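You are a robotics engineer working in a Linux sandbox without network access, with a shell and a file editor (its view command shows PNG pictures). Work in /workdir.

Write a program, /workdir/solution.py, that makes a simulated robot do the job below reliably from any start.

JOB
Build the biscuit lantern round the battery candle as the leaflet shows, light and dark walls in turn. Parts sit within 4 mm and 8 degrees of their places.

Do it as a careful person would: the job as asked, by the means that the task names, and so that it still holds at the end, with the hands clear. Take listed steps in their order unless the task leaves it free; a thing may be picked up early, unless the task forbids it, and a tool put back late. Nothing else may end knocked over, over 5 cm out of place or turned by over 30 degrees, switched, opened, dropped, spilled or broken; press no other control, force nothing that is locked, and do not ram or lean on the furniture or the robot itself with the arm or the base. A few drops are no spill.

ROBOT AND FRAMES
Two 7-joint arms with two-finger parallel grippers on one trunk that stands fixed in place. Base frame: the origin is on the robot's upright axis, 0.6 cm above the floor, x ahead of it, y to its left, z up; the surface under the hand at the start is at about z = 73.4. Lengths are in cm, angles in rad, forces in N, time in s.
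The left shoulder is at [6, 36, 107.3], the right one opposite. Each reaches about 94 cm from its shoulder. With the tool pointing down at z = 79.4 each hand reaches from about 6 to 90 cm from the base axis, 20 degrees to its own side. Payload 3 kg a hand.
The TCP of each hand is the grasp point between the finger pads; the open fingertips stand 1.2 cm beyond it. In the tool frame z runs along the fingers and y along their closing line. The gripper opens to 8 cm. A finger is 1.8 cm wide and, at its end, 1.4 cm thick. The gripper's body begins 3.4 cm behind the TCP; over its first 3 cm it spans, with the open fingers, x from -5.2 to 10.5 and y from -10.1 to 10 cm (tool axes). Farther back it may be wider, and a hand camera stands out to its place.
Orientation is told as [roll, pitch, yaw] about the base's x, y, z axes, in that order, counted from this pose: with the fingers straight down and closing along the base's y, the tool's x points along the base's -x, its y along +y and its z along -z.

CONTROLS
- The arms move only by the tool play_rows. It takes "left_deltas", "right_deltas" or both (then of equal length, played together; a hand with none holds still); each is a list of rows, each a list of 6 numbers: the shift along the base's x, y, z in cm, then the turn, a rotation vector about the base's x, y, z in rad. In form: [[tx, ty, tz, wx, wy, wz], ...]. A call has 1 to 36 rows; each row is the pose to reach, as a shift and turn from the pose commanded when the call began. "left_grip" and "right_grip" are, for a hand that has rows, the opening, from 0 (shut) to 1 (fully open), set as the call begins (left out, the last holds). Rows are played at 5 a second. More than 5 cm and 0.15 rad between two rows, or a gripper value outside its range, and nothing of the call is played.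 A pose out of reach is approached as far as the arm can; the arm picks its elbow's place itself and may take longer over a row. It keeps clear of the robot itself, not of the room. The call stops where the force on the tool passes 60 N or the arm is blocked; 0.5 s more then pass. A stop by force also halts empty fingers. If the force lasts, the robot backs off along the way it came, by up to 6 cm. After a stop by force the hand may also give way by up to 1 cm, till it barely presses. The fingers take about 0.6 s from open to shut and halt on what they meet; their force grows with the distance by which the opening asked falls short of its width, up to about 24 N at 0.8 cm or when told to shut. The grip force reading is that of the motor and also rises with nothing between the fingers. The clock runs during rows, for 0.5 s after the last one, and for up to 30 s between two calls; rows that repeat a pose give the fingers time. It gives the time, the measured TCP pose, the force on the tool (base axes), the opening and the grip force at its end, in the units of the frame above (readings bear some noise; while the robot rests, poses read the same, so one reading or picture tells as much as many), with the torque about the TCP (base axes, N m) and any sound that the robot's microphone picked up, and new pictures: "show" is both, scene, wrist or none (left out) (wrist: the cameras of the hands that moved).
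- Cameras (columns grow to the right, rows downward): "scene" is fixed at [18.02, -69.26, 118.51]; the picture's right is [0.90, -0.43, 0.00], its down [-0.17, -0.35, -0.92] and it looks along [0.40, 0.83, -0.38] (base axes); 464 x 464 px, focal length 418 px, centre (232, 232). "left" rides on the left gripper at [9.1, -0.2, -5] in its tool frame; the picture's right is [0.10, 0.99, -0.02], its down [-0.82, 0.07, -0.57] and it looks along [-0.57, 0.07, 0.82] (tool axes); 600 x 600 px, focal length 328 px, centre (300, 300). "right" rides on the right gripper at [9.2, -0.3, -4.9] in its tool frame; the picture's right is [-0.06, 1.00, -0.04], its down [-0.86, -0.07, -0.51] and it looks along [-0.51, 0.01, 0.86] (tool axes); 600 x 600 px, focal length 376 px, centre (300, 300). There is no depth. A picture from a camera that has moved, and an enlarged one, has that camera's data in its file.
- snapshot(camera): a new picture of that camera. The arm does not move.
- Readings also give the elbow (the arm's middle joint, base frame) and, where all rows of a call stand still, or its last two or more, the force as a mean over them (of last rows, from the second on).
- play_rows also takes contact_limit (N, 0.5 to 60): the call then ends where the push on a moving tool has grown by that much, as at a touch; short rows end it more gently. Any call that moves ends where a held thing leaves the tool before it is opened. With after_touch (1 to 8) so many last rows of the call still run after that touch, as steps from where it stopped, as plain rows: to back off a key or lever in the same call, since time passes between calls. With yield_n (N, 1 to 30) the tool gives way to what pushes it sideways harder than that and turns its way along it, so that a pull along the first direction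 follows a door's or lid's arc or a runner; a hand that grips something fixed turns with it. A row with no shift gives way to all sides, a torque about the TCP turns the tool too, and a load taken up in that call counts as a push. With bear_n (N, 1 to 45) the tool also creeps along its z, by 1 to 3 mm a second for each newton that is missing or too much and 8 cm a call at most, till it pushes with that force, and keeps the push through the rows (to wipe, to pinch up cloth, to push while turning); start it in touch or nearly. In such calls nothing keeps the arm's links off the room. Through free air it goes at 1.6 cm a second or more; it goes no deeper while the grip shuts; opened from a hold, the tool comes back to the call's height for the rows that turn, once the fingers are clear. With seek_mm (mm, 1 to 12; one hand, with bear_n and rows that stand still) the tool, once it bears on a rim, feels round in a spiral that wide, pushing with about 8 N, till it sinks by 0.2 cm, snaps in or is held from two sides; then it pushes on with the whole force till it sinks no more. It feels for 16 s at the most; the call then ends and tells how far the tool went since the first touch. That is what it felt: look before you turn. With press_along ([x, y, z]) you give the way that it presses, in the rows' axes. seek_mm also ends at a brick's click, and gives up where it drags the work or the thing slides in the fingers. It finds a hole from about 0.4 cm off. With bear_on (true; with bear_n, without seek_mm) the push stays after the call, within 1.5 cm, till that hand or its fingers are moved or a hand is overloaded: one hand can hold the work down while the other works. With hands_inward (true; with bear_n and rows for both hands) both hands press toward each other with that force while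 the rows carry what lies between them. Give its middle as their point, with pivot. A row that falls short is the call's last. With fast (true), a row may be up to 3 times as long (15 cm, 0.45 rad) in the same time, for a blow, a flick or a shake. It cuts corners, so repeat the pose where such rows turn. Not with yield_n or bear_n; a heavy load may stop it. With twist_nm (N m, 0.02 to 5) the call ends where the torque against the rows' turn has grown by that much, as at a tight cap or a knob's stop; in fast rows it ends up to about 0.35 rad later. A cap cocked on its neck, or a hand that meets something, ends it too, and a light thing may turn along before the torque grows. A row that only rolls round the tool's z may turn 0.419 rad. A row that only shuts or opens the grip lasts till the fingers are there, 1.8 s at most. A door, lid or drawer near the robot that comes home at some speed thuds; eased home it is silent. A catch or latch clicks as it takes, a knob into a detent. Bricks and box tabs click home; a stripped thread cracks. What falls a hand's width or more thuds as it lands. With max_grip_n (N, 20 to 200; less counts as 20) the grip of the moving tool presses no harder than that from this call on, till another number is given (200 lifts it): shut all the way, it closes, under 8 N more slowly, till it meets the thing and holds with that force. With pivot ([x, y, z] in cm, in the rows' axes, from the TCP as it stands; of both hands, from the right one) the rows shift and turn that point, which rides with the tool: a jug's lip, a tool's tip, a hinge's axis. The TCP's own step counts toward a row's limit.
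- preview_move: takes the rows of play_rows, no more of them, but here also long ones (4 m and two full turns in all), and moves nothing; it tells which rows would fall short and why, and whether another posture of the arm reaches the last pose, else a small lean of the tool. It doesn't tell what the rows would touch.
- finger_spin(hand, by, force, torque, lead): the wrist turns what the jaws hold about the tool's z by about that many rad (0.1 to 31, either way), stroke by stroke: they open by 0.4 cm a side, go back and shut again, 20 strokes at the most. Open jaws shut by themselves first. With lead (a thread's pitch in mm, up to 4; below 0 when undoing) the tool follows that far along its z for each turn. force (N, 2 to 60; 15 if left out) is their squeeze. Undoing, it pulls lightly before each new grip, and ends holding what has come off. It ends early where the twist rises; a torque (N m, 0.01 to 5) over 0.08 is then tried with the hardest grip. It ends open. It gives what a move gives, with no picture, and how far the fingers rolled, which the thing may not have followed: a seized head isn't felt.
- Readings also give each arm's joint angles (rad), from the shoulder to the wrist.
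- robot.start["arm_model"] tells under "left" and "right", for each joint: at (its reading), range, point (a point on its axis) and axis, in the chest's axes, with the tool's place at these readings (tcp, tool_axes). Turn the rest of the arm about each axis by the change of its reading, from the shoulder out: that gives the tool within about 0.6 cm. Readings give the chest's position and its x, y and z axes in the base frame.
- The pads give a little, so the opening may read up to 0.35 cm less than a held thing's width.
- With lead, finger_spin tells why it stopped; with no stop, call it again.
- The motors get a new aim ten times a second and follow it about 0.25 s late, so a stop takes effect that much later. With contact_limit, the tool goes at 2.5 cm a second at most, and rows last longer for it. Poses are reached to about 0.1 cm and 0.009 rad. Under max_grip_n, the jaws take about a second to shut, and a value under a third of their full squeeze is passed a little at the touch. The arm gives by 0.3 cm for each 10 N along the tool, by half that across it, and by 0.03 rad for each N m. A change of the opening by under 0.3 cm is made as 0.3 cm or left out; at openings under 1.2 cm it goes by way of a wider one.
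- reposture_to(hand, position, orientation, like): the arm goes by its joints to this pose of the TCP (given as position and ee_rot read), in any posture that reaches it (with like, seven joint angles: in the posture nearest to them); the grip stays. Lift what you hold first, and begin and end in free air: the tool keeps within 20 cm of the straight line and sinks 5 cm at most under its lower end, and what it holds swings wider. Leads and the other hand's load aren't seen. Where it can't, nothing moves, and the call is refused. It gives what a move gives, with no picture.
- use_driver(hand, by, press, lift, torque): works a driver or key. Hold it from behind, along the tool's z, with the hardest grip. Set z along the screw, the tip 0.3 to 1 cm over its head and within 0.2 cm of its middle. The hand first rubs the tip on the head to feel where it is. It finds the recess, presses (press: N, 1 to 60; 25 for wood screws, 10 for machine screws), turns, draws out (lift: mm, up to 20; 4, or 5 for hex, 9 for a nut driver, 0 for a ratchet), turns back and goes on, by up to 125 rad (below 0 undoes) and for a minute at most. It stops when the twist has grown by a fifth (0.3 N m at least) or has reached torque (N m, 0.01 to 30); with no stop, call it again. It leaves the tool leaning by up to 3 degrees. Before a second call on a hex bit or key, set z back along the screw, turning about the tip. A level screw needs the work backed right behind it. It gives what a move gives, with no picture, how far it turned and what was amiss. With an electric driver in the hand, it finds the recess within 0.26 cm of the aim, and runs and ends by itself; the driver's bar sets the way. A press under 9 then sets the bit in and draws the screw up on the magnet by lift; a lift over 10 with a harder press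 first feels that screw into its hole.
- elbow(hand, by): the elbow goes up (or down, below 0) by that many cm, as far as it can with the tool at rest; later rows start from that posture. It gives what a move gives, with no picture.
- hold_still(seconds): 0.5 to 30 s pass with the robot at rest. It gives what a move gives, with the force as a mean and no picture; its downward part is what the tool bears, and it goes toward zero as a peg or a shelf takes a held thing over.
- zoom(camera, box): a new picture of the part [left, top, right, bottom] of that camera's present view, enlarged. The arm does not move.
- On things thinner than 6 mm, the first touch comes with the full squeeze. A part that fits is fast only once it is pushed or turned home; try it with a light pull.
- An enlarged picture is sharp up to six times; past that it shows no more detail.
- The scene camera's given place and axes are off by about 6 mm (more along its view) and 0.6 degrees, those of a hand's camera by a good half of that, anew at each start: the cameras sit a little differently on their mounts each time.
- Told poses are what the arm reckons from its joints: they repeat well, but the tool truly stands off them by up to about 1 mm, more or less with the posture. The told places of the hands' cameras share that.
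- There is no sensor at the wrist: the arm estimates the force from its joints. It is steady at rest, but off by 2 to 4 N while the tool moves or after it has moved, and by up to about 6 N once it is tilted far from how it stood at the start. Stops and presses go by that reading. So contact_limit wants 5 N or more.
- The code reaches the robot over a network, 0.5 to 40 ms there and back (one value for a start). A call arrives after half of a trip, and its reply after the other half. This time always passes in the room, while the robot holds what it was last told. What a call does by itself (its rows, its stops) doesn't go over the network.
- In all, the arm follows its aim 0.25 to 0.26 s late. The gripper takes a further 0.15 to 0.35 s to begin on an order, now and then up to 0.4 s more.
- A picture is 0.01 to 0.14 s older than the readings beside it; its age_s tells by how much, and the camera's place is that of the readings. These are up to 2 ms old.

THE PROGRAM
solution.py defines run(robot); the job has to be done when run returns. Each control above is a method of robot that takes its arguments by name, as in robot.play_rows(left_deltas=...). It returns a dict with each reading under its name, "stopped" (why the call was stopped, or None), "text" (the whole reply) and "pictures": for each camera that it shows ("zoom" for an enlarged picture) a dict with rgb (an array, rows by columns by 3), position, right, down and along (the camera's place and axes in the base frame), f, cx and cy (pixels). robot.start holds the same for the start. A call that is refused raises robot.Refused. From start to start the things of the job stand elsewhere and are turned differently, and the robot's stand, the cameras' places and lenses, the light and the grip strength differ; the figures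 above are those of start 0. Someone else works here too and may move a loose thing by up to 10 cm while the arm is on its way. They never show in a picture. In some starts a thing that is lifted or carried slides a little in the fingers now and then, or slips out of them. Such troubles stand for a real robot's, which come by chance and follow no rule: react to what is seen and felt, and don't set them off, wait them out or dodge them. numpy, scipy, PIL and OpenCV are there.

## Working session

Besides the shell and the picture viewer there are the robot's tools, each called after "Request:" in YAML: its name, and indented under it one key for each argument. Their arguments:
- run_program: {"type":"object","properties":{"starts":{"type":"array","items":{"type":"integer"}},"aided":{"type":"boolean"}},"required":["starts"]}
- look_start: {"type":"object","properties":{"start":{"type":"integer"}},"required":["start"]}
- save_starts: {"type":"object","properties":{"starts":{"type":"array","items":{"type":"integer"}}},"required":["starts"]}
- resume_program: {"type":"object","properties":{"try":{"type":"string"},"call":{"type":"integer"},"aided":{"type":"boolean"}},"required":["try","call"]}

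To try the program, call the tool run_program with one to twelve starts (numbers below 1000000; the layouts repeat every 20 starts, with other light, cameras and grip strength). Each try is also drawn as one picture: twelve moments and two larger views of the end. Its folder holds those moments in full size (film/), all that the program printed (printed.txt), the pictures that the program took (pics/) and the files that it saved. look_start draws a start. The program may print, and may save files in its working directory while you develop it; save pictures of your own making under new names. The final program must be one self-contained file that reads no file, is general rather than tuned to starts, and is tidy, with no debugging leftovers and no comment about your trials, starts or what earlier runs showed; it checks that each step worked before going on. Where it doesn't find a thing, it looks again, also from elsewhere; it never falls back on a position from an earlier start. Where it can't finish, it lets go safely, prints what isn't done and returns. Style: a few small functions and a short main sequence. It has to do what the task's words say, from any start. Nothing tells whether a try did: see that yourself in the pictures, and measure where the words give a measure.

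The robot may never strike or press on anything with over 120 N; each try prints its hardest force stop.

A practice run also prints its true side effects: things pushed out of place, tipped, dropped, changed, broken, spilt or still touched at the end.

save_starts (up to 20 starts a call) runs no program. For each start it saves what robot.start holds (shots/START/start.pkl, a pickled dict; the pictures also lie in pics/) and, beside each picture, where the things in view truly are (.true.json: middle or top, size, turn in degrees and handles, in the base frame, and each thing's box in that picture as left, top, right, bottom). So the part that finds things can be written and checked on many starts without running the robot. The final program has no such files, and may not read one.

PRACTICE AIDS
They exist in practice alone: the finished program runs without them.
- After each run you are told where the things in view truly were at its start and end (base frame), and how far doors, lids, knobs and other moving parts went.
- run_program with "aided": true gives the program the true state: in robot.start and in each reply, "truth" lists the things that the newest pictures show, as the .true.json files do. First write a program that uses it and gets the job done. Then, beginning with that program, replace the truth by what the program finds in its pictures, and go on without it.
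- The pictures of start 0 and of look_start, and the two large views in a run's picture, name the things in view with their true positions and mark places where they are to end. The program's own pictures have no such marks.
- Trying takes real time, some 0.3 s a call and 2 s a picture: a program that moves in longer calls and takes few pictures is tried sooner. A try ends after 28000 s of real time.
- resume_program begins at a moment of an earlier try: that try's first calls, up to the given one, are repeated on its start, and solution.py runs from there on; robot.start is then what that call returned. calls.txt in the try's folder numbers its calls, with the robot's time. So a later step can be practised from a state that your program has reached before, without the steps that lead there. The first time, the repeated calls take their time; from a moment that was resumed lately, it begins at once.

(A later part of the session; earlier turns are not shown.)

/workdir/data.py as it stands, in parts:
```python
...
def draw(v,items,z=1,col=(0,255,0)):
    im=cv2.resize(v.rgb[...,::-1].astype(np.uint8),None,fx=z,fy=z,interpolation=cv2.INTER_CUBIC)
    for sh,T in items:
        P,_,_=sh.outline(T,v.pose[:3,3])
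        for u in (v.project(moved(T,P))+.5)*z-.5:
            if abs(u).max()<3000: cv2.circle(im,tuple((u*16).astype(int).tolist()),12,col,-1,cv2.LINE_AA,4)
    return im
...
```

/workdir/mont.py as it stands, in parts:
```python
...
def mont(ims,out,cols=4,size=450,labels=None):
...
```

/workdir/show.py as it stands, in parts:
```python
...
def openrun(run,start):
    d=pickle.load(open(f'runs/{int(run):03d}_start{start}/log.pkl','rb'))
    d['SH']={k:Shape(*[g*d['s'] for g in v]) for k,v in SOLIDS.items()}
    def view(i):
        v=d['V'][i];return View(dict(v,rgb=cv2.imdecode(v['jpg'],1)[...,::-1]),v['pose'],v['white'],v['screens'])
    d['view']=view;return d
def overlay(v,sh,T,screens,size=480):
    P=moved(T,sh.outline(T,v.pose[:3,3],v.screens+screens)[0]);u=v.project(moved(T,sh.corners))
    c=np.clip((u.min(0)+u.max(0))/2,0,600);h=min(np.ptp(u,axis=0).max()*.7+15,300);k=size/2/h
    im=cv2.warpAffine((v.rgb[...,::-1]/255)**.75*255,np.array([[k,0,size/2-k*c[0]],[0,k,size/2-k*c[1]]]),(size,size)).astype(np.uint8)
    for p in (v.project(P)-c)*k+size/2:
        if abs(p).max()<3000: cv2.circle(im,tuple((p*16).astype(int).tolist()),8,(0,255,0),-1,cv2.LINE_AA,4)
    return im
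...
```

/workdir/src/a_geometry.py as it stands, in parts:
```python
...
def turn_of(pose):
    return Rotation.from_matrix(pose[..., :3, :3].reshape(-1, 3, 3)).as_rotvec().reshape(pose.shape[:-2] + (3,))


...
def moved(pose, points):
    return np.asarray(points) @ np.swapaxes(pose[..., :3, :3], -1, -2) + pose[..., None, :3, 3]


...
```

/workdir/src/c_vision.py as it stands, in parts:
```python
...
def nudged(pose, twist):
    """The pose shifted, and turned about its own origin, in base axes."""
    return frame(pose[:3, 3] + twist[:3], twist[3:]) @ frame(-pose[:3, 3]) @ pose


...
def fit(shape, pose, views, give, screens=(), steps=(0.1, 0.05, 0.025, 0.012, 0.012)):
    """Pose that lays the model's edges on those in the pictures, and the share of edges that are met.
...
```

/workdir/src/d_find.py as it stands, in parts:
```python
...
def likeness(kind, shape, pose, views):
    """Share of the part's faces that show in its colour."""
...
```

```bash
cd /workdir; grep -n "plan crescent" runs/018_start315/log.txt | head -3; awk '/plan crescent/{f=1} f' runs/018_start315/log.txt | head -60 | cut -c1-220
```

```text
306: 832.4 c572 plan crescent cost 0.26 right [ 53.29 -30.34  78.51  -0.    -0.     0.    -0.81] [69.02 -3.33 92.4   0.   -0.    0.    1.52] 0.1s
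309: 858.1 c586 plan crescent cost 0.31 right [ 53.22 -30.28  78.6    0.01  -0.02   0.    -0.8 ] [69.02 -3.33 92.4   0.   -0.    0.    1.52] 0.1s
342: 951.3 c652 plan crescent None 0.0s
 832.4 c572 plan crescent cost 0.26 right [ 53.29 -30.34  78.51  -0.    -0.     0.    -0.81] [69.02 -3.33 92.4   0.   -0.    0.    1.52] 0.1s
 850.7 c582 scan#131 4016
 858.1 c586    fit#132 crescent q0.78 col0.60 n1 [-0.05 0.07 0.09 | 0.4 -1.1 0.5] 
 858.1 c586 plan crescent cost 0.31 right [ 53.22 -30.28  78.6    0.01  -0.02   0.    -0.8 ] [69.02 -3.33 92.4   0.   -0.    0.    1.52] 0.1s
 872.7 c593   play right {'contact_limit': 9} miss [0.06 -0.05 -0.04 | 0.3 -0.1 0.0] gap 1.62 0.0 F [1.3 0.  2.1] 
 872.7 c594    fit#133 crescent q0.92 col0.57 n1 [0.03 -0.02 -0.00 | -0.3 0.4 -0.6] 
 872.7 c594    fit#134 crescent q0.81 col0.58 n1 [-0.03 0.02 0.00 | -0.0 0.0 0.0] 
 876.1 c595   play right {'contact_limit': 9} miss [0.00 -0.00 -0.02 | -0.1 0.3 -0.0] gap 1.62 0.0 F [0.7 0.  1.2] 
 880.1 c599   feel 1.62 0.0
 885.3 c604   feel 0.68 1.2
 885.3 c604 PINCH 0.67 0.68 0.8 True 9s
 892.6 c608    fit#135 roof q0.66 col0.42 n4 [-0.10 -0.03 0.00 | 0.7 -1.0 0.2] 
 892.6 c608    fit#136 crescent q0.72 col0.14 n3 [-0.16 1.09 0.53 | -3.0 1.8 0.9] 
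 892.6 c608   slip [-1.15 0.18 -0.53 | -1.7 3.1 -0.9]
 895.2 c611    fit#137 roof q0.63 col0.42 n4 [-0.01 -0.01 -0.04 | 0.0 -0.3 0.4] 
 895.2 c611    fit#138 crescent q0.73 col0.11 n1 [0.01 0.06 0.13 | -0.0 -0.3 -0.4] 
 895.2 c611   slip [-0.07 -0.00 -0.12 | 0.3 0.0 0.3]
 900.2 c613   play right {'contact_limit': 8} miss [-0.14 -0.10 -0.76 | -0.1 -0.0 -0.0] gap 0.68 1.0 F [0.7 1.  3.8] stopped in row 12 (right hand): the force on the tool changed by as much as was asked; the commanded po
 900.2 c613   TEXT ["right joints allow a turn about the tool's z of: [3.491, -2.967]", "stopped in row 12 (right hand): the force on the tool changed by as much as was asked; the commanded pose now lies on the row's lin
 900.2 c615    fit#139 roof q0.60 col0.36 n4 [-0.01 -0.08 -0.03 | -0.3 0.1 0.3] 
 900.2 c615    fit#140 crescent q0.73 col0.16 n2 [-0.05 -0.77 0.53 | 5.1 1.3 0.9] 
 900.2 c615   slip [0.77 -0.03 -0.47 | -1.6 -5.0 -0.7]
 903.5 c619    fit#141 roof q0.64 col0.40 n4 [-0.00 -0.04 -0.01 | 0.3 -0.1 -0.3] 
 903.5 c619    fit#142 crescent q0.67 col0.16 n12 [0.04 0.11 -0.00 | 6.9 -1.5 1.1] 
 903.5 c619   slip [-0.14 -0.04 0.05 | 1.2 -7.0 -0.6]
 908.5 c621   play right {'contact_limit': 8} miss [0.11 0.00 -0.01 | 0.2 -0.3 -0.1] gap 0.68 0.9 F [-0.6  0.   3.6] 
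 908.5 c623    fit#143 roof q0.64 col0.41 n4 [-0.01 0.08 -0.02 | -0.3 -0.1 0.3] 
 908.5 c623    fit#144 crescent q0.87 col0.23 n1 [0.02 -0.13 0.08 | 0.9 -0.3 -0.0] 
 908.5 c623   slip [0.14 -0.03 -0.06 | 0.2 -0.9 0.1]
 910.5 c624 SOUND ['heard: thud']
 913.4 c627    fit#145 roof q0.71 col0.45 n1 [-0.21 0.10 0.03 | 0.6 0.3 -0.9] 
 913.4 c627    fit#146 crescent q0.34 col0.03 n4 [-0.01 0.11 -0.01 | -0.0 0.1 1.0] FAIL
 913.4 c627 NOT SEATED crescent [0.00 -0.00 0.00 | 0.0 0.0 -0.0]
 913.4 c627 TROUBLE the crescent does not sit right
 940.5 c644 REPOSTURE right [0.454, -0.688, -0.607, 2.599, -0.407, 1.161, 0.127] [-0.209, -0.559, -0.009, 2.611, -0.003, 1.089, -0.218] None
 951.3 c652 survey#147 [('cresc', 75.9, -17.0, 74.9, 90), (8,)]  []
 951.3 c652 plan crescent None 0.0s
 968.8 c658    fit#148 crescent q0.89 col0.79 n1 [-0.04 -0.14 0.00 | 0.6 0.8 0.7] 
 968.8 c658 plan crescent None 0.0s
 968.8 c658 plan crescent None 0.0s
 968.8 c658 plan crescent None 0.0s
 968.8 c658 TROUBLE the crescent cannot be gripped where it is
 999.6 c682 survey#149 [(8,)] MISSING ['crescent']
1020.3 c690 survey#150 [('cresc', 76.0, -17.0, 74.9, 90), (3,)]  []
1020.3 c690 plan crescent None 0.0s
1027.1 c694    fit#151 crescent q0.82 col0.77 n1 [-0.04 -0.05 0.06 | 0.3 1.9 0.2] 
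1027.1 c694 plan crescent None 0.0s
1027.1 c694 plan crescent None 0.0s
1027.1 c694 plan crescent None 0.0s
1027.1 c694 TROUBLE the crescent cannot be gripped where it is
1058.1 c718 survey#152 [('cresc', 75.9, -17.0, 74.9, 90), (8,)]  []
1058.1 c718 plan crescent None 0.0s
1071.8 c724    fit#153 crescent q0.69 col0.69 n6 [-0.06 -0.24 0.02 | -0.4 -2.8 1.0] 
1071.8 c724 plan crescent None 0.0s
1071.8 c724 plan crescent None 0.0s
1071.8 c724 plan crescent None 0.0s
1071.8 c724 TROUBLE the crescent cannot be gripped where it is
1095.7 c741 REPOSTURE right [0.466, -0.688, -0.614, 2.592, -0.412, 1.173, 0.134] [-0.204, -0.564, -0.012, 2.613, -0.009, 1.087, -0.213] None
1105.7 c749 survey#154 [('cresc', 75.9, -17.0, 75.0, 91), (8,)]  []
1105.7 c749 plan crescent None 0.0s
```

```bash
cd /workdir; awk '/SEATED arch/{n++} n>=3' runs/018_start317/log.txt | awk '/plan roof/{f=1} f' | grep -v feel | head -130 | cut -c1-200
```

```text
 709.5 c482 plan roof cost -0.20 right [ 82.78 -22.56  80.61   0.     0.    -0.     0.41] [75.84 -5.31 90.38 -0.   -0.    0.    0.43] 0.2s
 720.8 c488    fit#100 roof q0.88 col0.69 n1 [-0.05 0.03 0.02 | -0.1 -0.1 0.0] 
 720.8 c488 plan roof cost -0.20 right [ 82.73 -22.53  80.63  -0.    -0.     0.     0.41] [75.84 -5.31 90.38 -0.   -0.    0.    0.43] 0.2s
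 731.5 c491   play right {'contact_limit': 9} miss [-0.01 0.02 -0.06 | 0.2 0.2 0.0] gap 2.4 0.0 F [ 0.6  0.9 -0.5] 
 731.5 c492    fit#101 roof q0.78 col0.46 n1 [0.01 -0.01 0.01 | 0.1 0.1 -0.1] 
 731.5 c492    fit#102 roof q0.85 col0.56 n1 [-0.00 0.01 -0.00 | -0.0 -0.1 0.1] 
 735.1 c493   play right {'contact_limit': 9} miss [0.03 0.02 -0.04 | 0.2 0.2 0.0] gap 2.4 0.1 F [-0.3 -0.6  0.6] 
 757.6 c514 PINCH 1.39 1.35 4.4 True 22s
 762.5 c518    fit#103 base q0.71 col0.23 n1 [0.11 -0.16 0.06 | 0.1 0.0 -0.6] 
 762.5 c518    fit#104 roof q0.70 col0.39 n12 [-0.00 0.01 0.02 | 1.1 0.4 -0.3] 
 762.5 c518   slip [0.00 -0.02 -0.02 | -1.2 -0.1 0.3]
 766.0 c521    fit#105 base q0.77 col0.23 n1 [-0.01 0.07 0.04 | 0.0 0.0 0.2] 
 766.0 c521    fit#106 roof q0.70 col0.34 n1 [-0.01 0.02 -0.02 | 0.2 0.2 -0.5] 
 766.0 c521   slip [0.00 0.02 0.02 | -0.3 0.1 0.5]
 769.5 c523   play right {'contact_limit': 8} miss [-0.02 0.02 -0.13 | -0.0 -0.0 0.0] gap 1.38 5.0 F [-1.4 -0.1  2.8] 
 769.5 c525    fit#107 base q0.77 col0.23 n1 [0.01 0.03 0.03 | 0.0 0.0 0.1] 
 769.5 c525    fit#108 roof q0.71 col0.39 n1 [0.03 0.04 0.04 | 1.4 0.9 -0.0] 
 769.5 c525   slip [-0.05 -0.02 -0.04 | -1.7 0.2 0.0]
 773.5 c529    fit#109 base q0.70 col0.17 n1 [-0.00 -0.01 0.01 | -0.0 0.0 -0.4] 
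 773.5 c529    fit#110 roof q0.81 col0.51 n1 [-0.03 0.03 0.05 | 0.0 0.0 0.7] 
 773.5 c529 SEATED roof [0.01 0.04 0.05 | 0.1 -0.0 0.7]
 775.7 c530 plan large ring cost 0.95 right [ 63.34 -17.1   77.42  -0.     0.01   0.     0.17] [75.93 -5.37 88.69 -0.   -0.    0.    0.42] 0.6s
 788.9 c536    fit#111 large ring q0.89 col0.62 n1 [0.01 0.04 -0.05 | 0.3 -1.4 -0.5] 
 788.9 c536 plan large ring cost 0.94 right [ 63.35 -17.05  77.41   0.    -0.01   0.     0.42] [75.94 -5.36 88.73 -0.   -0.    0.    0.42] 0.6s
 797.9 c539   play right {'contact_limit': 9} miss [-0.01 -0.00 -0.01 | -0.3 -0.2 -0.0] gap 6.6 0.1 F [-0.5  0.4  1.3] 
 797.9 c540    fit#112 large ring q0.86 col0.23 n1 [0.03 0.03 -0.03 | -0.2 0.5 -0.2] 
 797.9 c540    fit#113 large ring q0.88 col0.36 n1 [-0.02 -0.02 0.02 | -0.0 0.2 -0.1] 
 800.4 c541   play right {'contact_limit': 9} miss [0.00 0.00 0.03 | 0.0 -0.0 0.0] gap 6.6 0.0 F [-0.3  0.   1. ] 
 815.2 c555 PINCH 5.57 5.53 3.5 True 15s
 820.4 c559    fit#114 roof q0.80 col0.50 n1 [-0.08 -0.01 -0.03 | -0.1 0.0 0.0] 
 820.4 c559    fit#115 large ring q0.84 col0.16 n1 [-0.08 0.01 0.04 | 0.3 0.8 -0.0] 
 820.4 c559   slip [0.06 0.03 -0.04 | -0.6 0.6 0.0]
 822.0 c562    fit#116 roof q0.80 col0.46 n1 [0.02 -0.01 -0.00 | 0.0 0.0 -0.0] 
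 822.0 c562    fit#117 large ring q0.82 col0.16 n1 [0.01 0.02 -0.01 | -0.4 0.1 0.0] 
 822.0 c562   slip [-0.02 0.02 0.01 | 0.3 0.3 -0.0]
 829.0 c564   play right {'contact_limit': 8} miss [-0.05 -0.04 0.04 | 0.2 0.3 0.0] gap 5.53 4.0 F [-0.2 -0.2  0.3] 
 829.0 c566    fit#118 roof q0.78 col0.22 n1 [-0.01 -0.04 -0.02 | -0.1 0.1 0.0] 
 829.0 c566    fit#119 large ring q0.74 col0.08 n1 [-0.05 -0.03 -0.11 | 1.1 -3.5 0.0] 
 829.0 c566   slip [0.10 -0.00 0.10 | 0.4 -3.7 0.0]
 832.1 c570    fit#120 roof q0.80 col0.35 n1 [0.01 0.02 0.01 | 0.2 -0.1 0.1] 
 832.1 c570    fit#121 large ring q0.86 col0.17 n1 [0.06 -0.04 0.08 | -0.2 0.3 -0.1] 
 832.1 c570 SEATED large ring [0.06 -0.04 0.08 | -0.2 0.3 -0.1]
 833.9 c571 plan small ring cost 0.63 right [ 71.61 -24.87  77.44   0.01  -0.01   0.    -0.1 ] [75.88 -5.39 90.01 -0.   -0.    0.    0.42] 0.4s
 846.3 c577    fit#122 small ring q0.93 col0.63 n1 [-0.03 0.01 0.06 | -0.1 0.2 -0.6] 
 846.3 c577 plan small ring cost 0.63 right [ 71.57 -24.87  77.42   0.    -0.01   0.    -0.11] [75.87 -5.39 89.94 -0.   -0.    0.    0.42] 0.4s
 854.8 c580   play right {'contact_limit': 9} miss [-0.01 0.03 -0.01 | 0.3 -0.1 0.0] gap 5.2 0.1 F [-0.3  0.3  0.8] 
 854.8 c581    fit#123 small ring q0.88 col0.47 n1 [0.00 -0.01 -0.03 | -0.0 0.3 0.1] 
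 854.8 c581    fit#124 small ring q0.91 col0.51 n1 [-0.00 0.01 0.01 | -0.1 0.2 -0.0] 
 857.2 c582   play right {'contact_limit': 9} miss [0.03 0.05 -0.04 | 0.3 -0.1 0.0] gap 5.2 0.1 F [-2.1 -1.1  0.1] 
 879.7 c603 PINCH 4.18 4.05 3.6 True 22s
 885.0 c607    fit#125 roof q0.85 col0.42 n1 [0.02 0.02 -0.02 | 0.0 -0.0 -0.0] 
 885.0 c607    fit#126 small ring q0.81 col0.24 n1 [0.01 0.04 -0.02 | -0.5 1.2 -0.0] 
 885.0 c607   slip [-0.04 0.04 0.02 | -0.1 1.3 0.0]
 886.5 c610    fit#127 roof q0.80 col0.42 n1 [0.01 0.03 -0.02 | -0.0 0.0 -0.1] 
 886.5 c610    fit#128 small ring q0.78 col0.23 n1 [-0.01 -0.00 0.01 | -0.0 0.3 -0.0] 
 886.5 c610   slip [0.01 0.00 -0.01 | -0.1 0.3 0.0]
 892.7 c612   play right {'contact_limit': 8} miss [-0.03 -0.06 -0.00 | -0.2 0.4 0.2] gap 4.05 4.0 F [-0.8 -1.1  0.2] 
 892.7 c614    fit#129 roof q0.75 col0.32 n1 [0.00 0.02 0.03 | -0.3 0.0 -0.0] 
 892.7 c614    fit#130 small ring q0.83 col0.20 n1 [-0.02 -0.00 -0.01 | 0.0 -0.3 -0.0] 
 892.7 c614   slip [0.02 0.01 0.01 | 0.1 -0.3 0.0]
 895.9 c618    fit#131 roof q0.75 col0.41 n1 [-0.01 0.00 0.01 | -0.1 -0.1 0.0] 
 895.9 c618    fit#132 small ring q0.81 col0.28 n1 [0.05 -0.04 0.04 | -0.5 0.1 0.2] 
 895.9 c618 SEATED small ring [0.03 -0.06 0.04 | -0.4 0.3 0.2]
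 897.7 c619 plan dome cost 1.22 left [71.83  7.17 77.6  -0.16  0.03  0.   -1.66] [75.89 -5.32 91.44 -0.03 -0.18  0.   -0.11] 0.2s
 909.2 c625    fit#133 dome q0.86 col0.70 n1 [-0.01 -0.04 0.01 | -0.1 -0.8 -0.8] 
 909.2 c625 plan dome cost 1.19 left [71.83  7.13 77.54 -0.17  0.02  0.   -1.68] [75.89 -5.31 91.38 -0.03 -0.18  0.   -0.11] 0.2s
 918.9 c628   play left {'contact_limit': 9} miss [0.03 -0.01 -0.05 | -0.4 -0.2 -0.1] gap 4.47 0.1 F [-0.9  0.8 -0.4] 
 918.9 c629    fit#134 dome q0.87 col0.55 n1 [0.00 0.00 -0.01 | -0.0 -0.1 -0.0] 
 918.9 c629    fit#135 dome q0.87 col0.58 n1 [0.00 -0.00 -0.00 | -0.0 -0.0 -0.1] 
 921.8 c630   play left {'contact_limit': 9} miss [0.00 -0.01 0.02 | -0.4 -0.2 -0.1] gap 4.47 0.0 F [-1.2 -0.4  0.8] 
 944.2 c651 PINCH 3.52 3.4 3.7 True 22s
 950.7 c655    fit#136 roof q0.80 col0.30 n1 [0.06 -0.02 0.06 | 0.5 0.4 0.1] 
 950.7 c655    fit#137 dome q0.88 col0.48 n1 [0.09 -0.00 -0.02 | -0.2 1.0 -0.0] 
 950.7 c655   slip [-0.09 0.01 0.04 | 0.3 1.0 -0.1]
 952.3 c658    fit#138 roof q0.82 col0.21 n1 [0.02 -0.01 -0.01 | 0.0 -0.1 0.0] 
 952.3 c658    fit#139 dome q0.92 col0.43 n1 [0.04 -0.01 -0.02 | -0.1 -0.3 -0.0] 
 952.3 c658   slip [-0.03 -0.00 0.02 | 0.0 -0.3 0.0]
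 957.2 c660   play left {'contact_limit': 8} miss [0.00 -0.03 -0.03 | -0.2 -0.0 -0.1] gap 3.4 3.5 F [0.3 0.9 2.2] 
 957.2 c662    fit#140 roof q0.72 col0.20 n1 [-0.09 -0.01 -0.00 | 0.1 -0.0 -0.1] 
 957.2 c662    fit#141 dome q0.95 col0.46 n1 [-0.01 0.00 0.00 | 0.1 -0.1 -0.0] 
 957.2 c662   slip [0.01 -0.00 -0.00 | -0.1 -0.1 0.0]
 960.7 c666    fit#142 roof q0.80 col0.22 n1 [0.01 -0.01 0.02 | -0.1 0.0 -0.1] 
 960.7 c666    fit#143 dome q0.95 col0.49 n1 [0.04 -0.02 0.02 | -0.2 0.1 -0.2] 
 960.7 c666 SEATED dome [-0.02 -0.04 0.02 | 0.1 0.2 -0.2]
 962.6 c667 plan crescent cost 0.08 right [ 60.53 -29.23  80.18   0.     0.    -0.    -0.54] [75.91 -5.38 94.39  0.    0.   -0.    1.46] 0.1s
 970.5 c670 REPOSTURE left [0.508, -0.703, -0.653, 2.588, -0.435, 1.182, 0.148] [-0.208, -0.564, -0.01, 2.615, -0.009, 1.086, -0.213] None
 986.3 c678 scan#144 2567
 994.8 c681 REPOSTURE right [-1.154, -0.84, 0.813, 2.578, 0.604, 1.269, -0.731] [-0.211, -0.562, -0.007, 2.615, -0.002, 1.086, -0.216] None
1002.1 c685    fit#145 crescent q0.85 col0.29 n1 [0.03 0.04 -0.04 | 0.5 -0.1 0.2] 
1002.1 c685 plan crescent cost 0.11 right [ 60.56 -29.21  80.13   0.01  -0.     0.    -0.54] [75.91 -5.38 94.39  0.    0.   -0.    1.46] 0.1s
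1028.7 c702   play right {'contact_limit': 9} miss [-0.02 0.01 -0.03 | 0.1 0.1 -0.1] gap 1.62 0.0 F [-0.2 -0.4 -1.2] 
1028.7 c703    fit#146 crescent q0.94 col0.27 n1 [0.03 -0.03 0.00 | -0.2 0.2 -0.0] 
1028.7 c703    fit#147 crescent q0.87 col0.28 n1 [-0.03 0.02 0.01 | -0.0 -0.1 0.0] 
1032.2 c704   play right {'contact_limit': 9} miss [-0.08 -0.03 -0.03 | 0.1 0.1 -0.1] gap 1.62 0.1 F [-0.7 -0.7  0.2] 
1041.2 c713 PINCH 0.68 0.7 1.4 True 9s
1048.1 c717    fit#148 roof q0.49 col0.33 n4 [-0.04 0.42 0.01 | 0.2 -0.1 -0.3] 
1048.1 c717    fit#149 crescent q0.73 col0.01 n1 [-0.07 -0.28 -0.07 | -2.6 -0.7 0.1] 
1048.1 c717   slip [0.23 0.06 0.07 | 1.0 2.5 -0.1]
1050.4 c720    fit#150 roof q0.51 col0.31 n4 [-0.08 0.09 0.01 | 0.1 0.1 0.0] 
1050.4 c720    fit#151 crescent q0.70 col0.02 n1 [-0.01 -0.23 -0.25 | -4.7 -0.3 0.1] 
1050.4 c720   slip [0.15 -0.00 0.27 | 0.8 4.6 -0.0]
1055.4 c722 SOUND ['heard: thud']
1055.4 c722   play right {'contact_limit': 8} miss [0.02 -0.07 -0.00 | 0.1 0.2 -0.1] gap 0.65 0.0 F [-0.8 -0.8 -0.1] stopped in row 14 (right hand): the held thing left the tool; the commanded pose is
1055.4 c722   TEXT ["right joints allow a turn about the tool's z of: [3.316, -2.793]", 'heard: thud', 'stopped in row 14 (right hand): the held thing left the tool; the commanded pose is now the meas
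1059.5 c728    fit#152 roof q0.49 col0.28 n4 [-0.14 -0.53 0.03 | -0.0 0.0 0.1] 
1059.5 c728    fit#153 crescent q0.62 col0.00 n12 [-0.16 -0.72 -0.20 | 2.7 1.2 0.1] 
1059.5 c728   slip [0.82 0.02 0.08 | -1.5 -2.5 0.1]
1064.3 c732    fit#154 roof q0.49 col0.28 n1 [0.04 -0.04 -0.00 | -0.4 -0.3 0.6] 
1064.3 c732    fit#155 crescent q0.39 col0.02 n4 [0.08 -0.02 0.04 | 0.0 0.2 4.0] FAIL
1064.3 c732 NOT SEATED crescent [-0.00 0.00 0.00 | 0.0 0.0 0.0]
1064.3 c732 TROUBLE the crescent does not sit right
1100.1 c756 survey#156 [(8,)] MISSING ['crescent']
1120.9 c764 survey#157 [(3,)] MISSING ['crescent']
1135.1 c770 survey#158 [(3,)] MISSING ['crescent']
1149.9 c776 survey#159 [(3,)] MISSING ['crescent']
1164.1 c782 survey#160 [(3,)] MISSING ['crescent']
1178.8 c788 survey#161 [(3,)] MISSING ['crescent']
1178.8 c788 TROUBLE no crescent was found
1212.4 c812 survey#162 [(8,)] MISSING ['crescent']
1232.6 c820 survey#163 [(3,)] MISSING ['crescent']
1240.3 c823 REPOSTURE right [-0.791, -0.649, 0.52, 2.602, 0.339, 1.14, -0.504] [-0.211, -0.56, -0.007, 2.613, -0.002, 1.091, -0.213] None
1252.0 c829 survey#164 [(3,)] MISSING ['crescent']
1261.6 c832 REPOSTURE right [-0.766, -0.639, 0.499, 2.601, 0.321, 1.136, -0.496] [-0.209, -0.564, -0.009, 2.615, -0.003, 1.086, -0.218] None
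1273.3 c838 survey#165 [(3,)] MISSING ['crescent']
1273.3 c838 TROUBLE no crescent was found
1307.1 c862 survey#166 [(8,)] MISSING ['crescent']
1317.8 c865 REPOSTURE left [-1.068, -0.777, 0.749, 2.583, 0.534, 1.229, -0.674] [-0.213, -0.56, -0.005, 2.611, -0.005, 1.091, -0.215] None
1329.5 c871 survey#167 [(3,)] MISSING ['crescent']
1341.9 c874 REPOSTURE right [-2.412, 0.848, 2.32, 2.574, -0.609, 1.281, 0.305] [-0.222, -0.562, 0.003, 2.615, 0.002, 1.086, -0.222] None
1353.4 c880 survey#168 [('cresc', 69.0, -4.3, 79.1, 0), (3,)]  []
```

```bash
cd /workdir; python3 show.py 18:315 136 138 140 142 144 143
```

```text
(no output)
```

View /workdir/v/a.jpg

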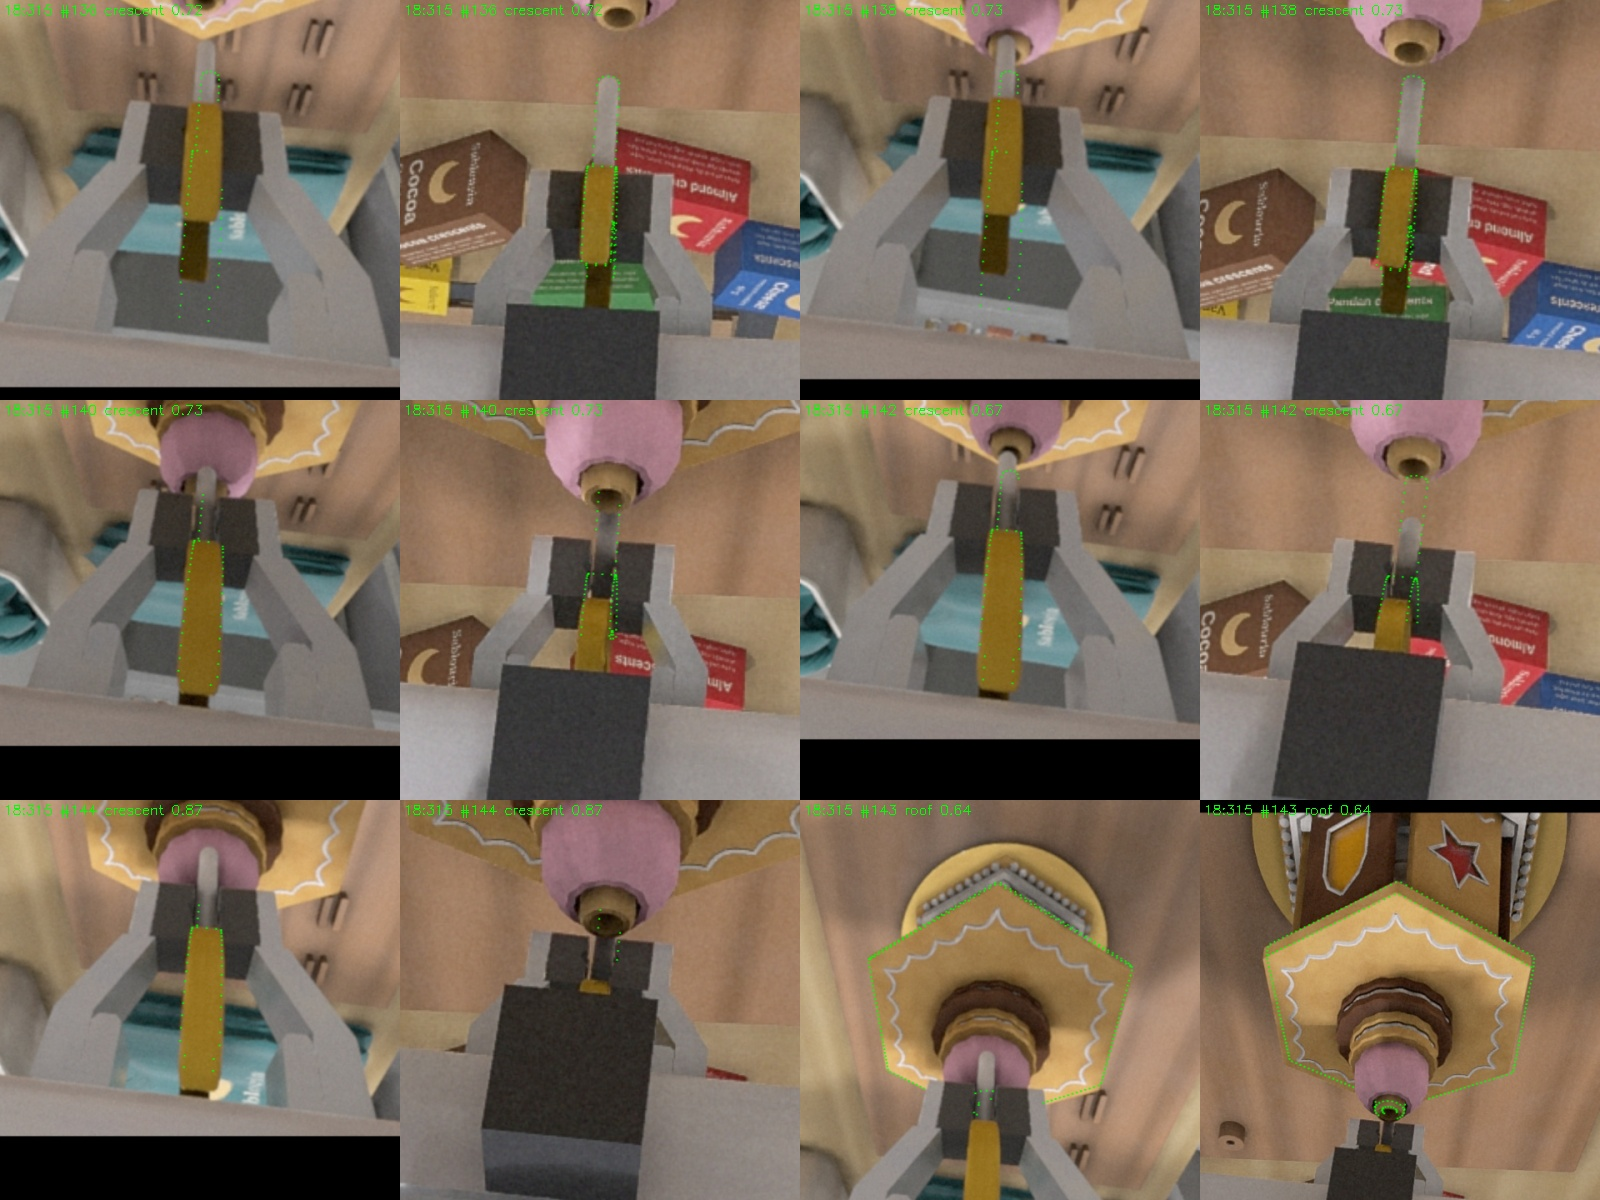

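```bash
cd /workdir; python3 show.py 18:317 142 148 149 151 152 154
```

```text
(no output)
```

View /workdir/v/a.jpg

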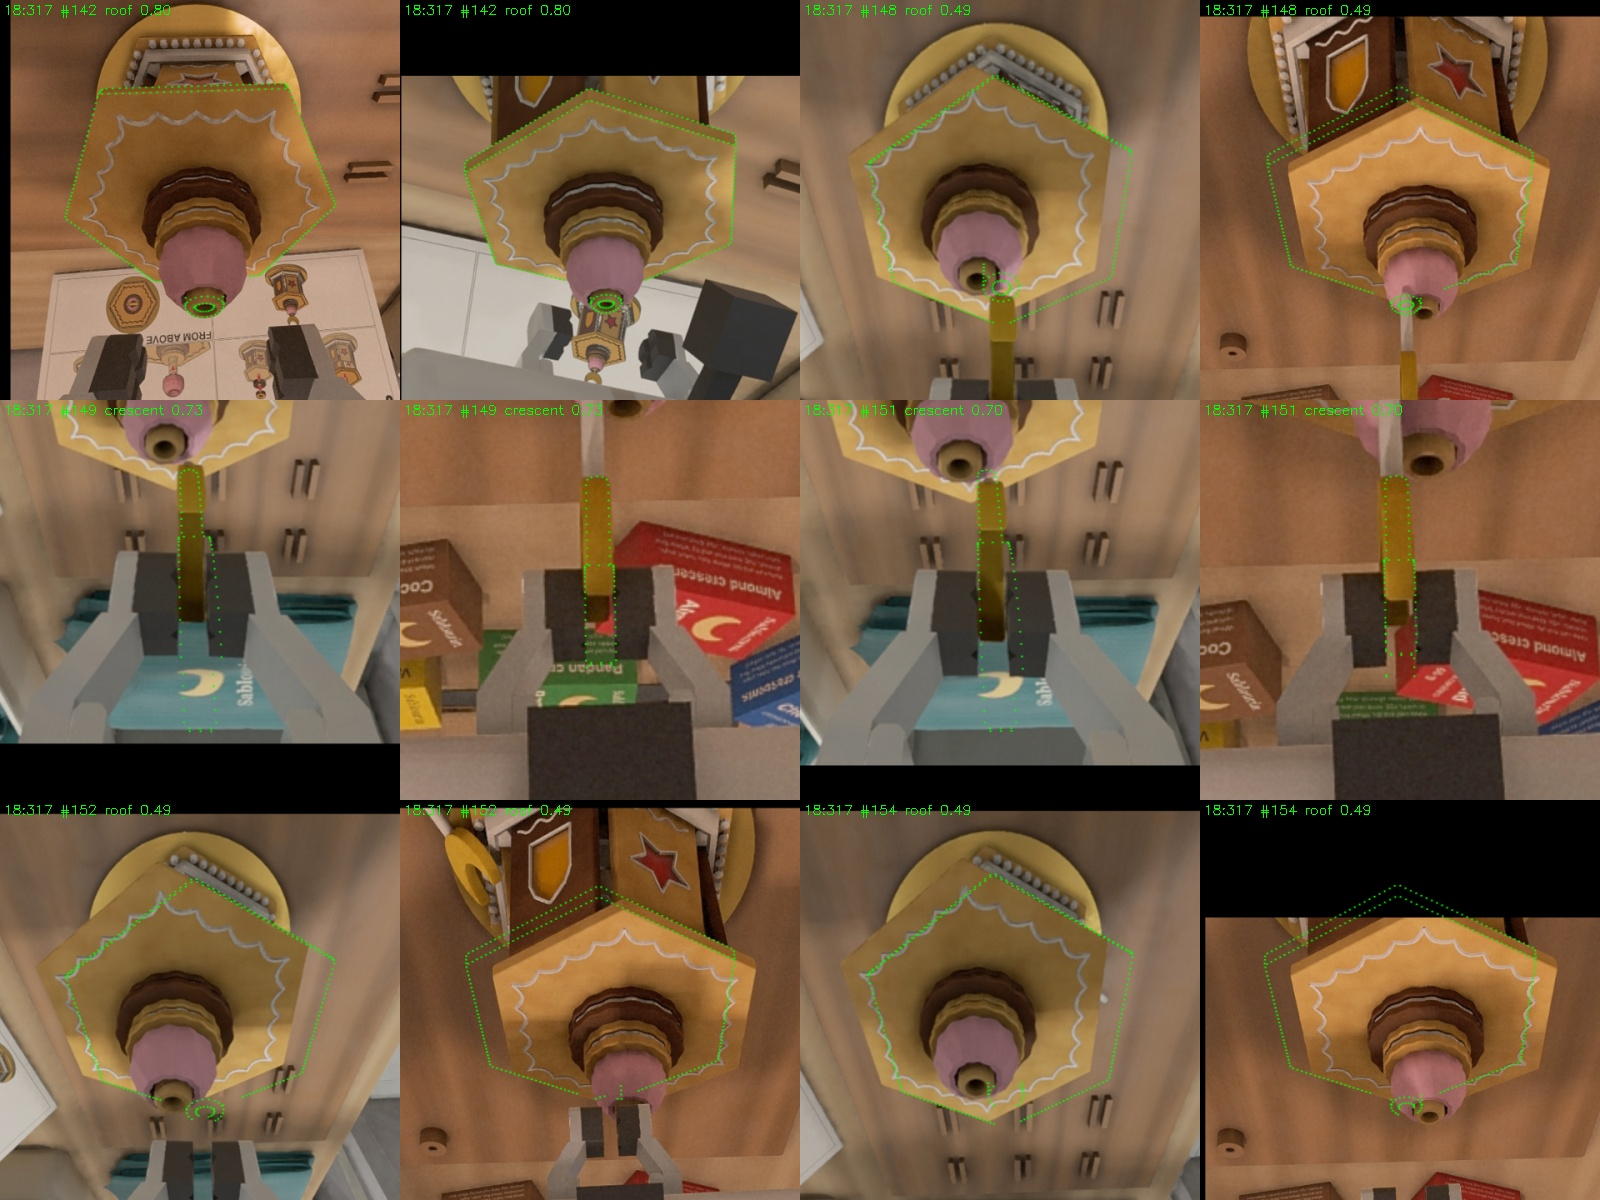

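```bash
cd /workdir; cat > t30.py <<'E'
from show import *
d=openrun(18,317)
roof=d['R'][142]['after'];ims=[];lab=[]
for i,v in enumerate(d['V']):
    if 665<=v['call']<=718:
        ims.append(draw(d['view'](i),[(d['SH']['roof'],roof)]));lab.append(f"c{v['call']} {v['side']}")
mont(ims,'v/a.jpg',4,400,lab)
for n,t,name,k,r in d['J']:
    if 666<=n<=718 and name!='hold_still': print(n,t,name,k if name!='reposture_to' else k['hand'],*[np.array(r[a+b]) for a in('left','right') for b in('_position','_ee_rot','_wrist_force')],r['right_finger_gap'])
E
python3 t30.py | cut -c1-230 | awk 'NR<16 || NR>24'
```

```text
667 962.6 play_rows {} [75.81 -5.35 95.68] [ 0.01 -0.18 -0.1 ] [ 1.1 -0.5 -0.6] [ 50.22 -14.57 118.19] [-0.   -0.7   0.35] [ 0.1 -0.1 -0.8] 7.95
668 963.4 play_rows {} [75.83 -5.34 99.27] [ 0.01 -0.18 -0.1 ] [-0.7  0.4  0.6] [ 50.24 -14.57 118.18] [-0.   -0.7   0.35] [ 0.2  0.6 -0.3] 7.95
669 967.9 play_rows {} [ 42.1   43.96 107.32] [-0.01  0.   -0.01] [-0.5  0.8  0. ] [ 50.2  -14.58 118.2 ] [-0.   -0.7   0.35] [-0.5  0.  -1.3] 7.95
670 970.5 reposture_to left [ 41.95  44.01 107.3 ] [ 0. -0.  0.] [ 0.8  0.3 -0.5] [ 50.22 -14.57 118.19] [-0.   -0.7   0.35] [-0.3  0.5 -0.2] 7.95
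671 975.5 play_rows {'right_grip': 1.0} [ 41.95  44.01 107.3 ] [ 0. -0.  0.] [ 0.9  0.1 -0.4] [ 59.89 -25.49 104.41] [ 0.   -0.   -1.38] [-1.9 -0.6 -0.8] 7.95
673 979.2 play_rows {'right_grip': 1.0} [ 41.94  44.02 107.3 ] [ 0. -0.  0.] [1.5 0.1 0.6] [ 56.67 -29.63 104.41] [0.   0.   0.13] [-0.4  0.3  0.5] 7.95
675 982.8 play_rows {'right_grip': 1.0} [ 41.94  44.02 107.31] [ 0. -0.  0.] [1.2 0.7 0.6] [ 60.7  -33.09 104.45] [0.   0.   1.62] [-1.3  0.   0.9] 7.95
677 986.3 play_rows {'right_grip': 1.0} [ 41.93  44.03 107.31] [ 0. -0.  0.] [1.  0.1 0.4] [ 64.35 -29.33 104.44] [0.   0.   3.12] [-1.  -1.  -0.2] 7.95
679 987.4 play_rows {} [ 41.94  44.02 107.3 ] [ 0. -0.  0.] [1.1 0.  0.5] [ 64.34 -29.34 104.44] [0.   0.   3.12] [-0.9 -1.  -0.1] 7.95
680 992.5 play_rows {} [ 41.94  44.   107.31] [ 0. -0.  0.] [-0.5  0.7  0.3] [ 41.96 -43.99 107.3 ] [-0.   -0.01 -0.01] [-1.   1.2 -1.1] 7.95
681 994.8 reposture_to right [ 41.95  44.   107.3 ] [ 0. -0.  0.] [-0.7  0.9  0.2] [ 41.96 -43.97 107.25] [ 0. -0.  0.] [-1.2 -0.5 -1.1] 7.95
682 998.6 play_rows {'right_grip': 1.0} [ 41.96  44.01 107.3 ] [ 0. -0.  0.] [-0.3  2.3  0.2] [ 60.51 -29.56  98.16] [0.   0.   1.62] [0.  0.2 1.4] 7.95
684 1002.1 play_rows {'right_grip': 1.0} [ 41.96  44.01 107.3 ] [ 0. -0.  0.] [-0.2  2.4  0. ] [ 60.22 -29.28  98.13] [0.   0.   0.12] [ 0.1 -0.6  0.7] 7.95
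686 1005.7 play_rows {'right_grip': 0.2096} [ 41.95  44.01 107.3 ] [ 0. -0.  0.] [-0.6  1.9 -1.1] [ 60.57 -29.21  82.83] [ 0.01  0.01 -0.54] [-0.7 -1.  -0.4] 1.65
687 1009.6 play_rows {'left_grip': 1.0} [ 77.55  16.91 117.48] [-0.   -0.7  -1.66] [-1.1  0.6  0.2] [ 60.55 -29.23  82.86] [ 0.01  0.01 -0.54] [-1.4 -1.1  1. ] 1.65
697 1022.3 play_rows {'right_grip': 0.14667835248386724} [ 77.54  16.95 117.41] [-0.   -0.7  -1.66] [-0.6  0.8 -0.8] [ 60.57 -29.25  82.83] [ 0.01  0.01 -0.54] [-1.3 -0.9  1.7] 1.18
698 1023.8 play_rows {'right_grip': 0.10628423125212685} [ 77.54  16.95 117.41] [-0.   -0.7  -1.66] [-0.6  0.9 -0.7] [ 60.57 -29.25  82.83] [ 0.01  0.01 -0.54] [-1.3 -0.9  1.8] 0.85
699 1025.0 play_rows {'right_grip': 0.14714579811161016} [ 77.54  16.95 117.41] [-0.   -0.7  -1.66] [-0.6  1.  -0.8] [ 60.57 -29.25  82.83] [ 0.01  0.01 -0.54] [-1.4 -0.9  1.7] 1.15
700 1026.3 play_rows {'right_grip': 0.10666981969131831} [ 77.54  16.95 117.41] [-0.   -0.7  -1.66] [-0.6  1.  -0.8] [ 60.57 -29.25  82.83] [ 0.01  0.01 -0.54] [-1.4 -1.   1.7] 0.82
701 1027.2 play_rows {'right_grip': 0.2} [ 77.54  16.95 117.41] [-0.   -0.7  -1.66] [-0.6  1.  -0.8] [ 60.57 -29.25  82.83] [ 0.01  0.01 -0.54] [-1.3 -1.   1.7] 1.62
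702 1028.7 play_rows {'contact_limit': 9} [ 77.54  16.95 117.41] [-0.   -0.7  -1.66] [-0.7  1.4 -0.7] [ 60.58 -29.21  84.6 ] [ 0.01  0.01 -0.54] [-0.2 -0.4 -1.2] 1.62
704 1032.2 play_rows {'contact_limit': 9} [ 77.53  16.95 117.42] [-0.   -0.7  -1.66] [-0.7  1.4 -0.9] [ 60.61 -29.28  80.16] [ 0.01  0.01 -0.54] [-0.7 -0.7  0.2] 1.62
709 1037.1 play_rows {'right_grip': 0.08272499999999999} [ 77.54  16.95 117.41] [-0.   -0.7  -1.66] [-0.5  1.4 -0.9] [ 60.61 -29.28  80.17] [ 0.01  0.01 -0.54] [-0.6 -0.6  0.4] 0.7
714 1042.7 play_rows {} [ 77.55  16.94 117.41] [-0.   -0.7  -1.66] [-0.9  1.7 -1. ] [ 60.55 -29.22  82.69] [ 0.01  0.01 -0.54] [-0.8 -0.7  0.2] 0.7
715 1048.1 play_rows {} [ 77.54  16.96 117.42] [-0.   -0.7  -1.66] [ 0.   0.9 -0.5] [75.91 -5.35 98.79] [0.   0.01 1.46] [-0.7  0.  -1.2] 0.7
718 1050.4 play_rows {} [ 77.53  16.95 117.41] [-0.   -0.7  -1.66] [-0.3  1.1  0.1] [76.   -4.73 97.58] [ 0.02 -0.05  1.46] [-1.4 -0.8  0. ] 0.7
```

View /workdir/v/a.jpg

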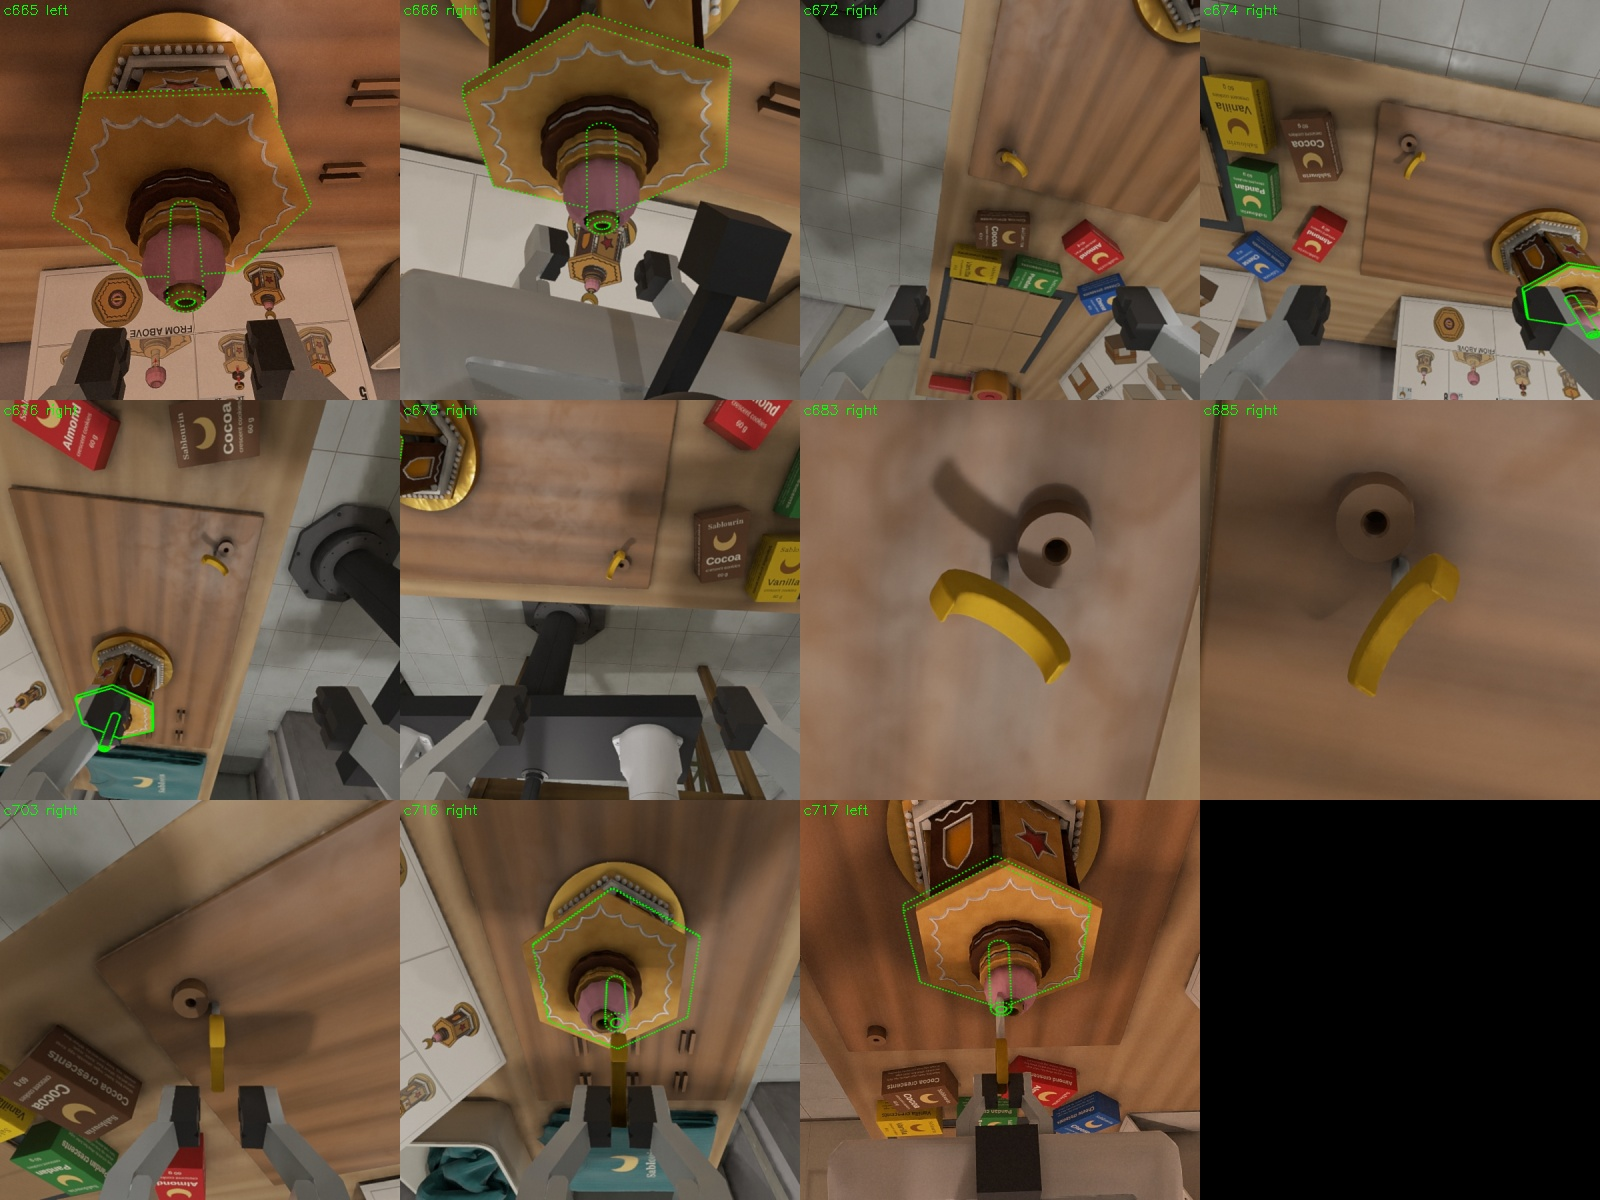

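```bash
cd /workdir; export OMP_NUM_THREADS=1; cat > t31.py <<'E'
from show import *
d=openrun(18,317)
r=d['R'][149];V=[d['view'](i) for i in r['views']];sh=d['SH']['crescent'];rng=np.random.default_rng(1);out=[]
for k in range(60):
    p,q=fit(sh,nudged(r['before'],r['give']@(rng.normal(0,1,6)*[5,1,5,1,7,1])),V,r['give']*2)
    out.append((q*likeness('crescent',sh,p,V)**.5,q,p))
out.sort(key=lambda o:-o[0]);ims=[]
for s,q,p in out[:4]:
    print(round(s,2),round(q,2),moved(p,[4.1*Z])-moved(r['before'],[4.1*Z]),p[:3,3],np.degrees(turn_of(p@inv(r['before']))))
    ims+=[overlay(v,sh,p,[]) for v in V]
mont(ims,'v/a.jpg',4,400,['']*8)
E
python3 t31.py; grep -h "slip" runs/01[68]_start*/log.txt | awk '{gsub(/[][|]/,""); if ($4^2+$6^2>0.16 || $8^2>36) print}' | wc -l; for f in runs/01[568]_start*/log.txt; do awk -v f=$f '/fit#/{k=$4; q=$0} /slip/{s=$0; gsub(/[][|]/,""); if ($4^2+$6^2>0.16 || $8^2>36) print substr(f,6,12),k,s}' $f; done
```

```text
0.25 0.79 [[-0.2  -1.19 -1.56]] [75.42 -7.94 93.35] [-18.62   3.4    0.11]
0.25 0.78 [[-0.19 -1.19 -1.56]] [75.42 -7.94 93.35] [-18.59   3.5   -0.34]
0.22 0.88 [[-0.02  0.22 -2.36]] [76.05 -2.71 93.17] [37.65 -3.49  0.86]
0.2 0.79 [[ 0.06  1.12 -1.75]] [76.11 -2.14 93.56] [32.12 -3.07  1.04]
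9
015_start200 star  331.8 c219   slip [0.18 -0.01 0.40 | 0.6 -2.2 1.1]
016_start204 star  385.6 c273   slip [0.30 0.01 -0.73 | 0.2 -4.1 0.2]
016_start206 arch  523.6 c402   slip [-0.15 0.09 0.38 | 0.2 -0.2 -0.6]
016_start215 arch  549.0 c385   slip [0.34 0.01 0.24 | 0.1 1.1 -0.3]
018_start311 arch  816.4 c525   slip [0.47 -0.01 -0.60 | 0.4 -1.1 0.6]
018_start311 arch  823.1 c533   slip [0.25 -0.01 -0.52 | 0.1 -5.2 0.1]
018_start315 crescent  892.6 c608   slip [-1.15 0.18 -0.53 | -1.7 3.1 -0.9]
018_start315 crescent  900.2 c615   slip [0.77 -0.03 -0.47 | -1.6 -5.0 -0.7]
018_start315 crescent  903.5 c619   slip [-0.14 -0.04 0.05 | 1.2 -7.0 -0.6]
018_start317 crescent 1059.5 c728   slip [0.82 0.02 0.08 | -1.5 -2.5 0.1]
```

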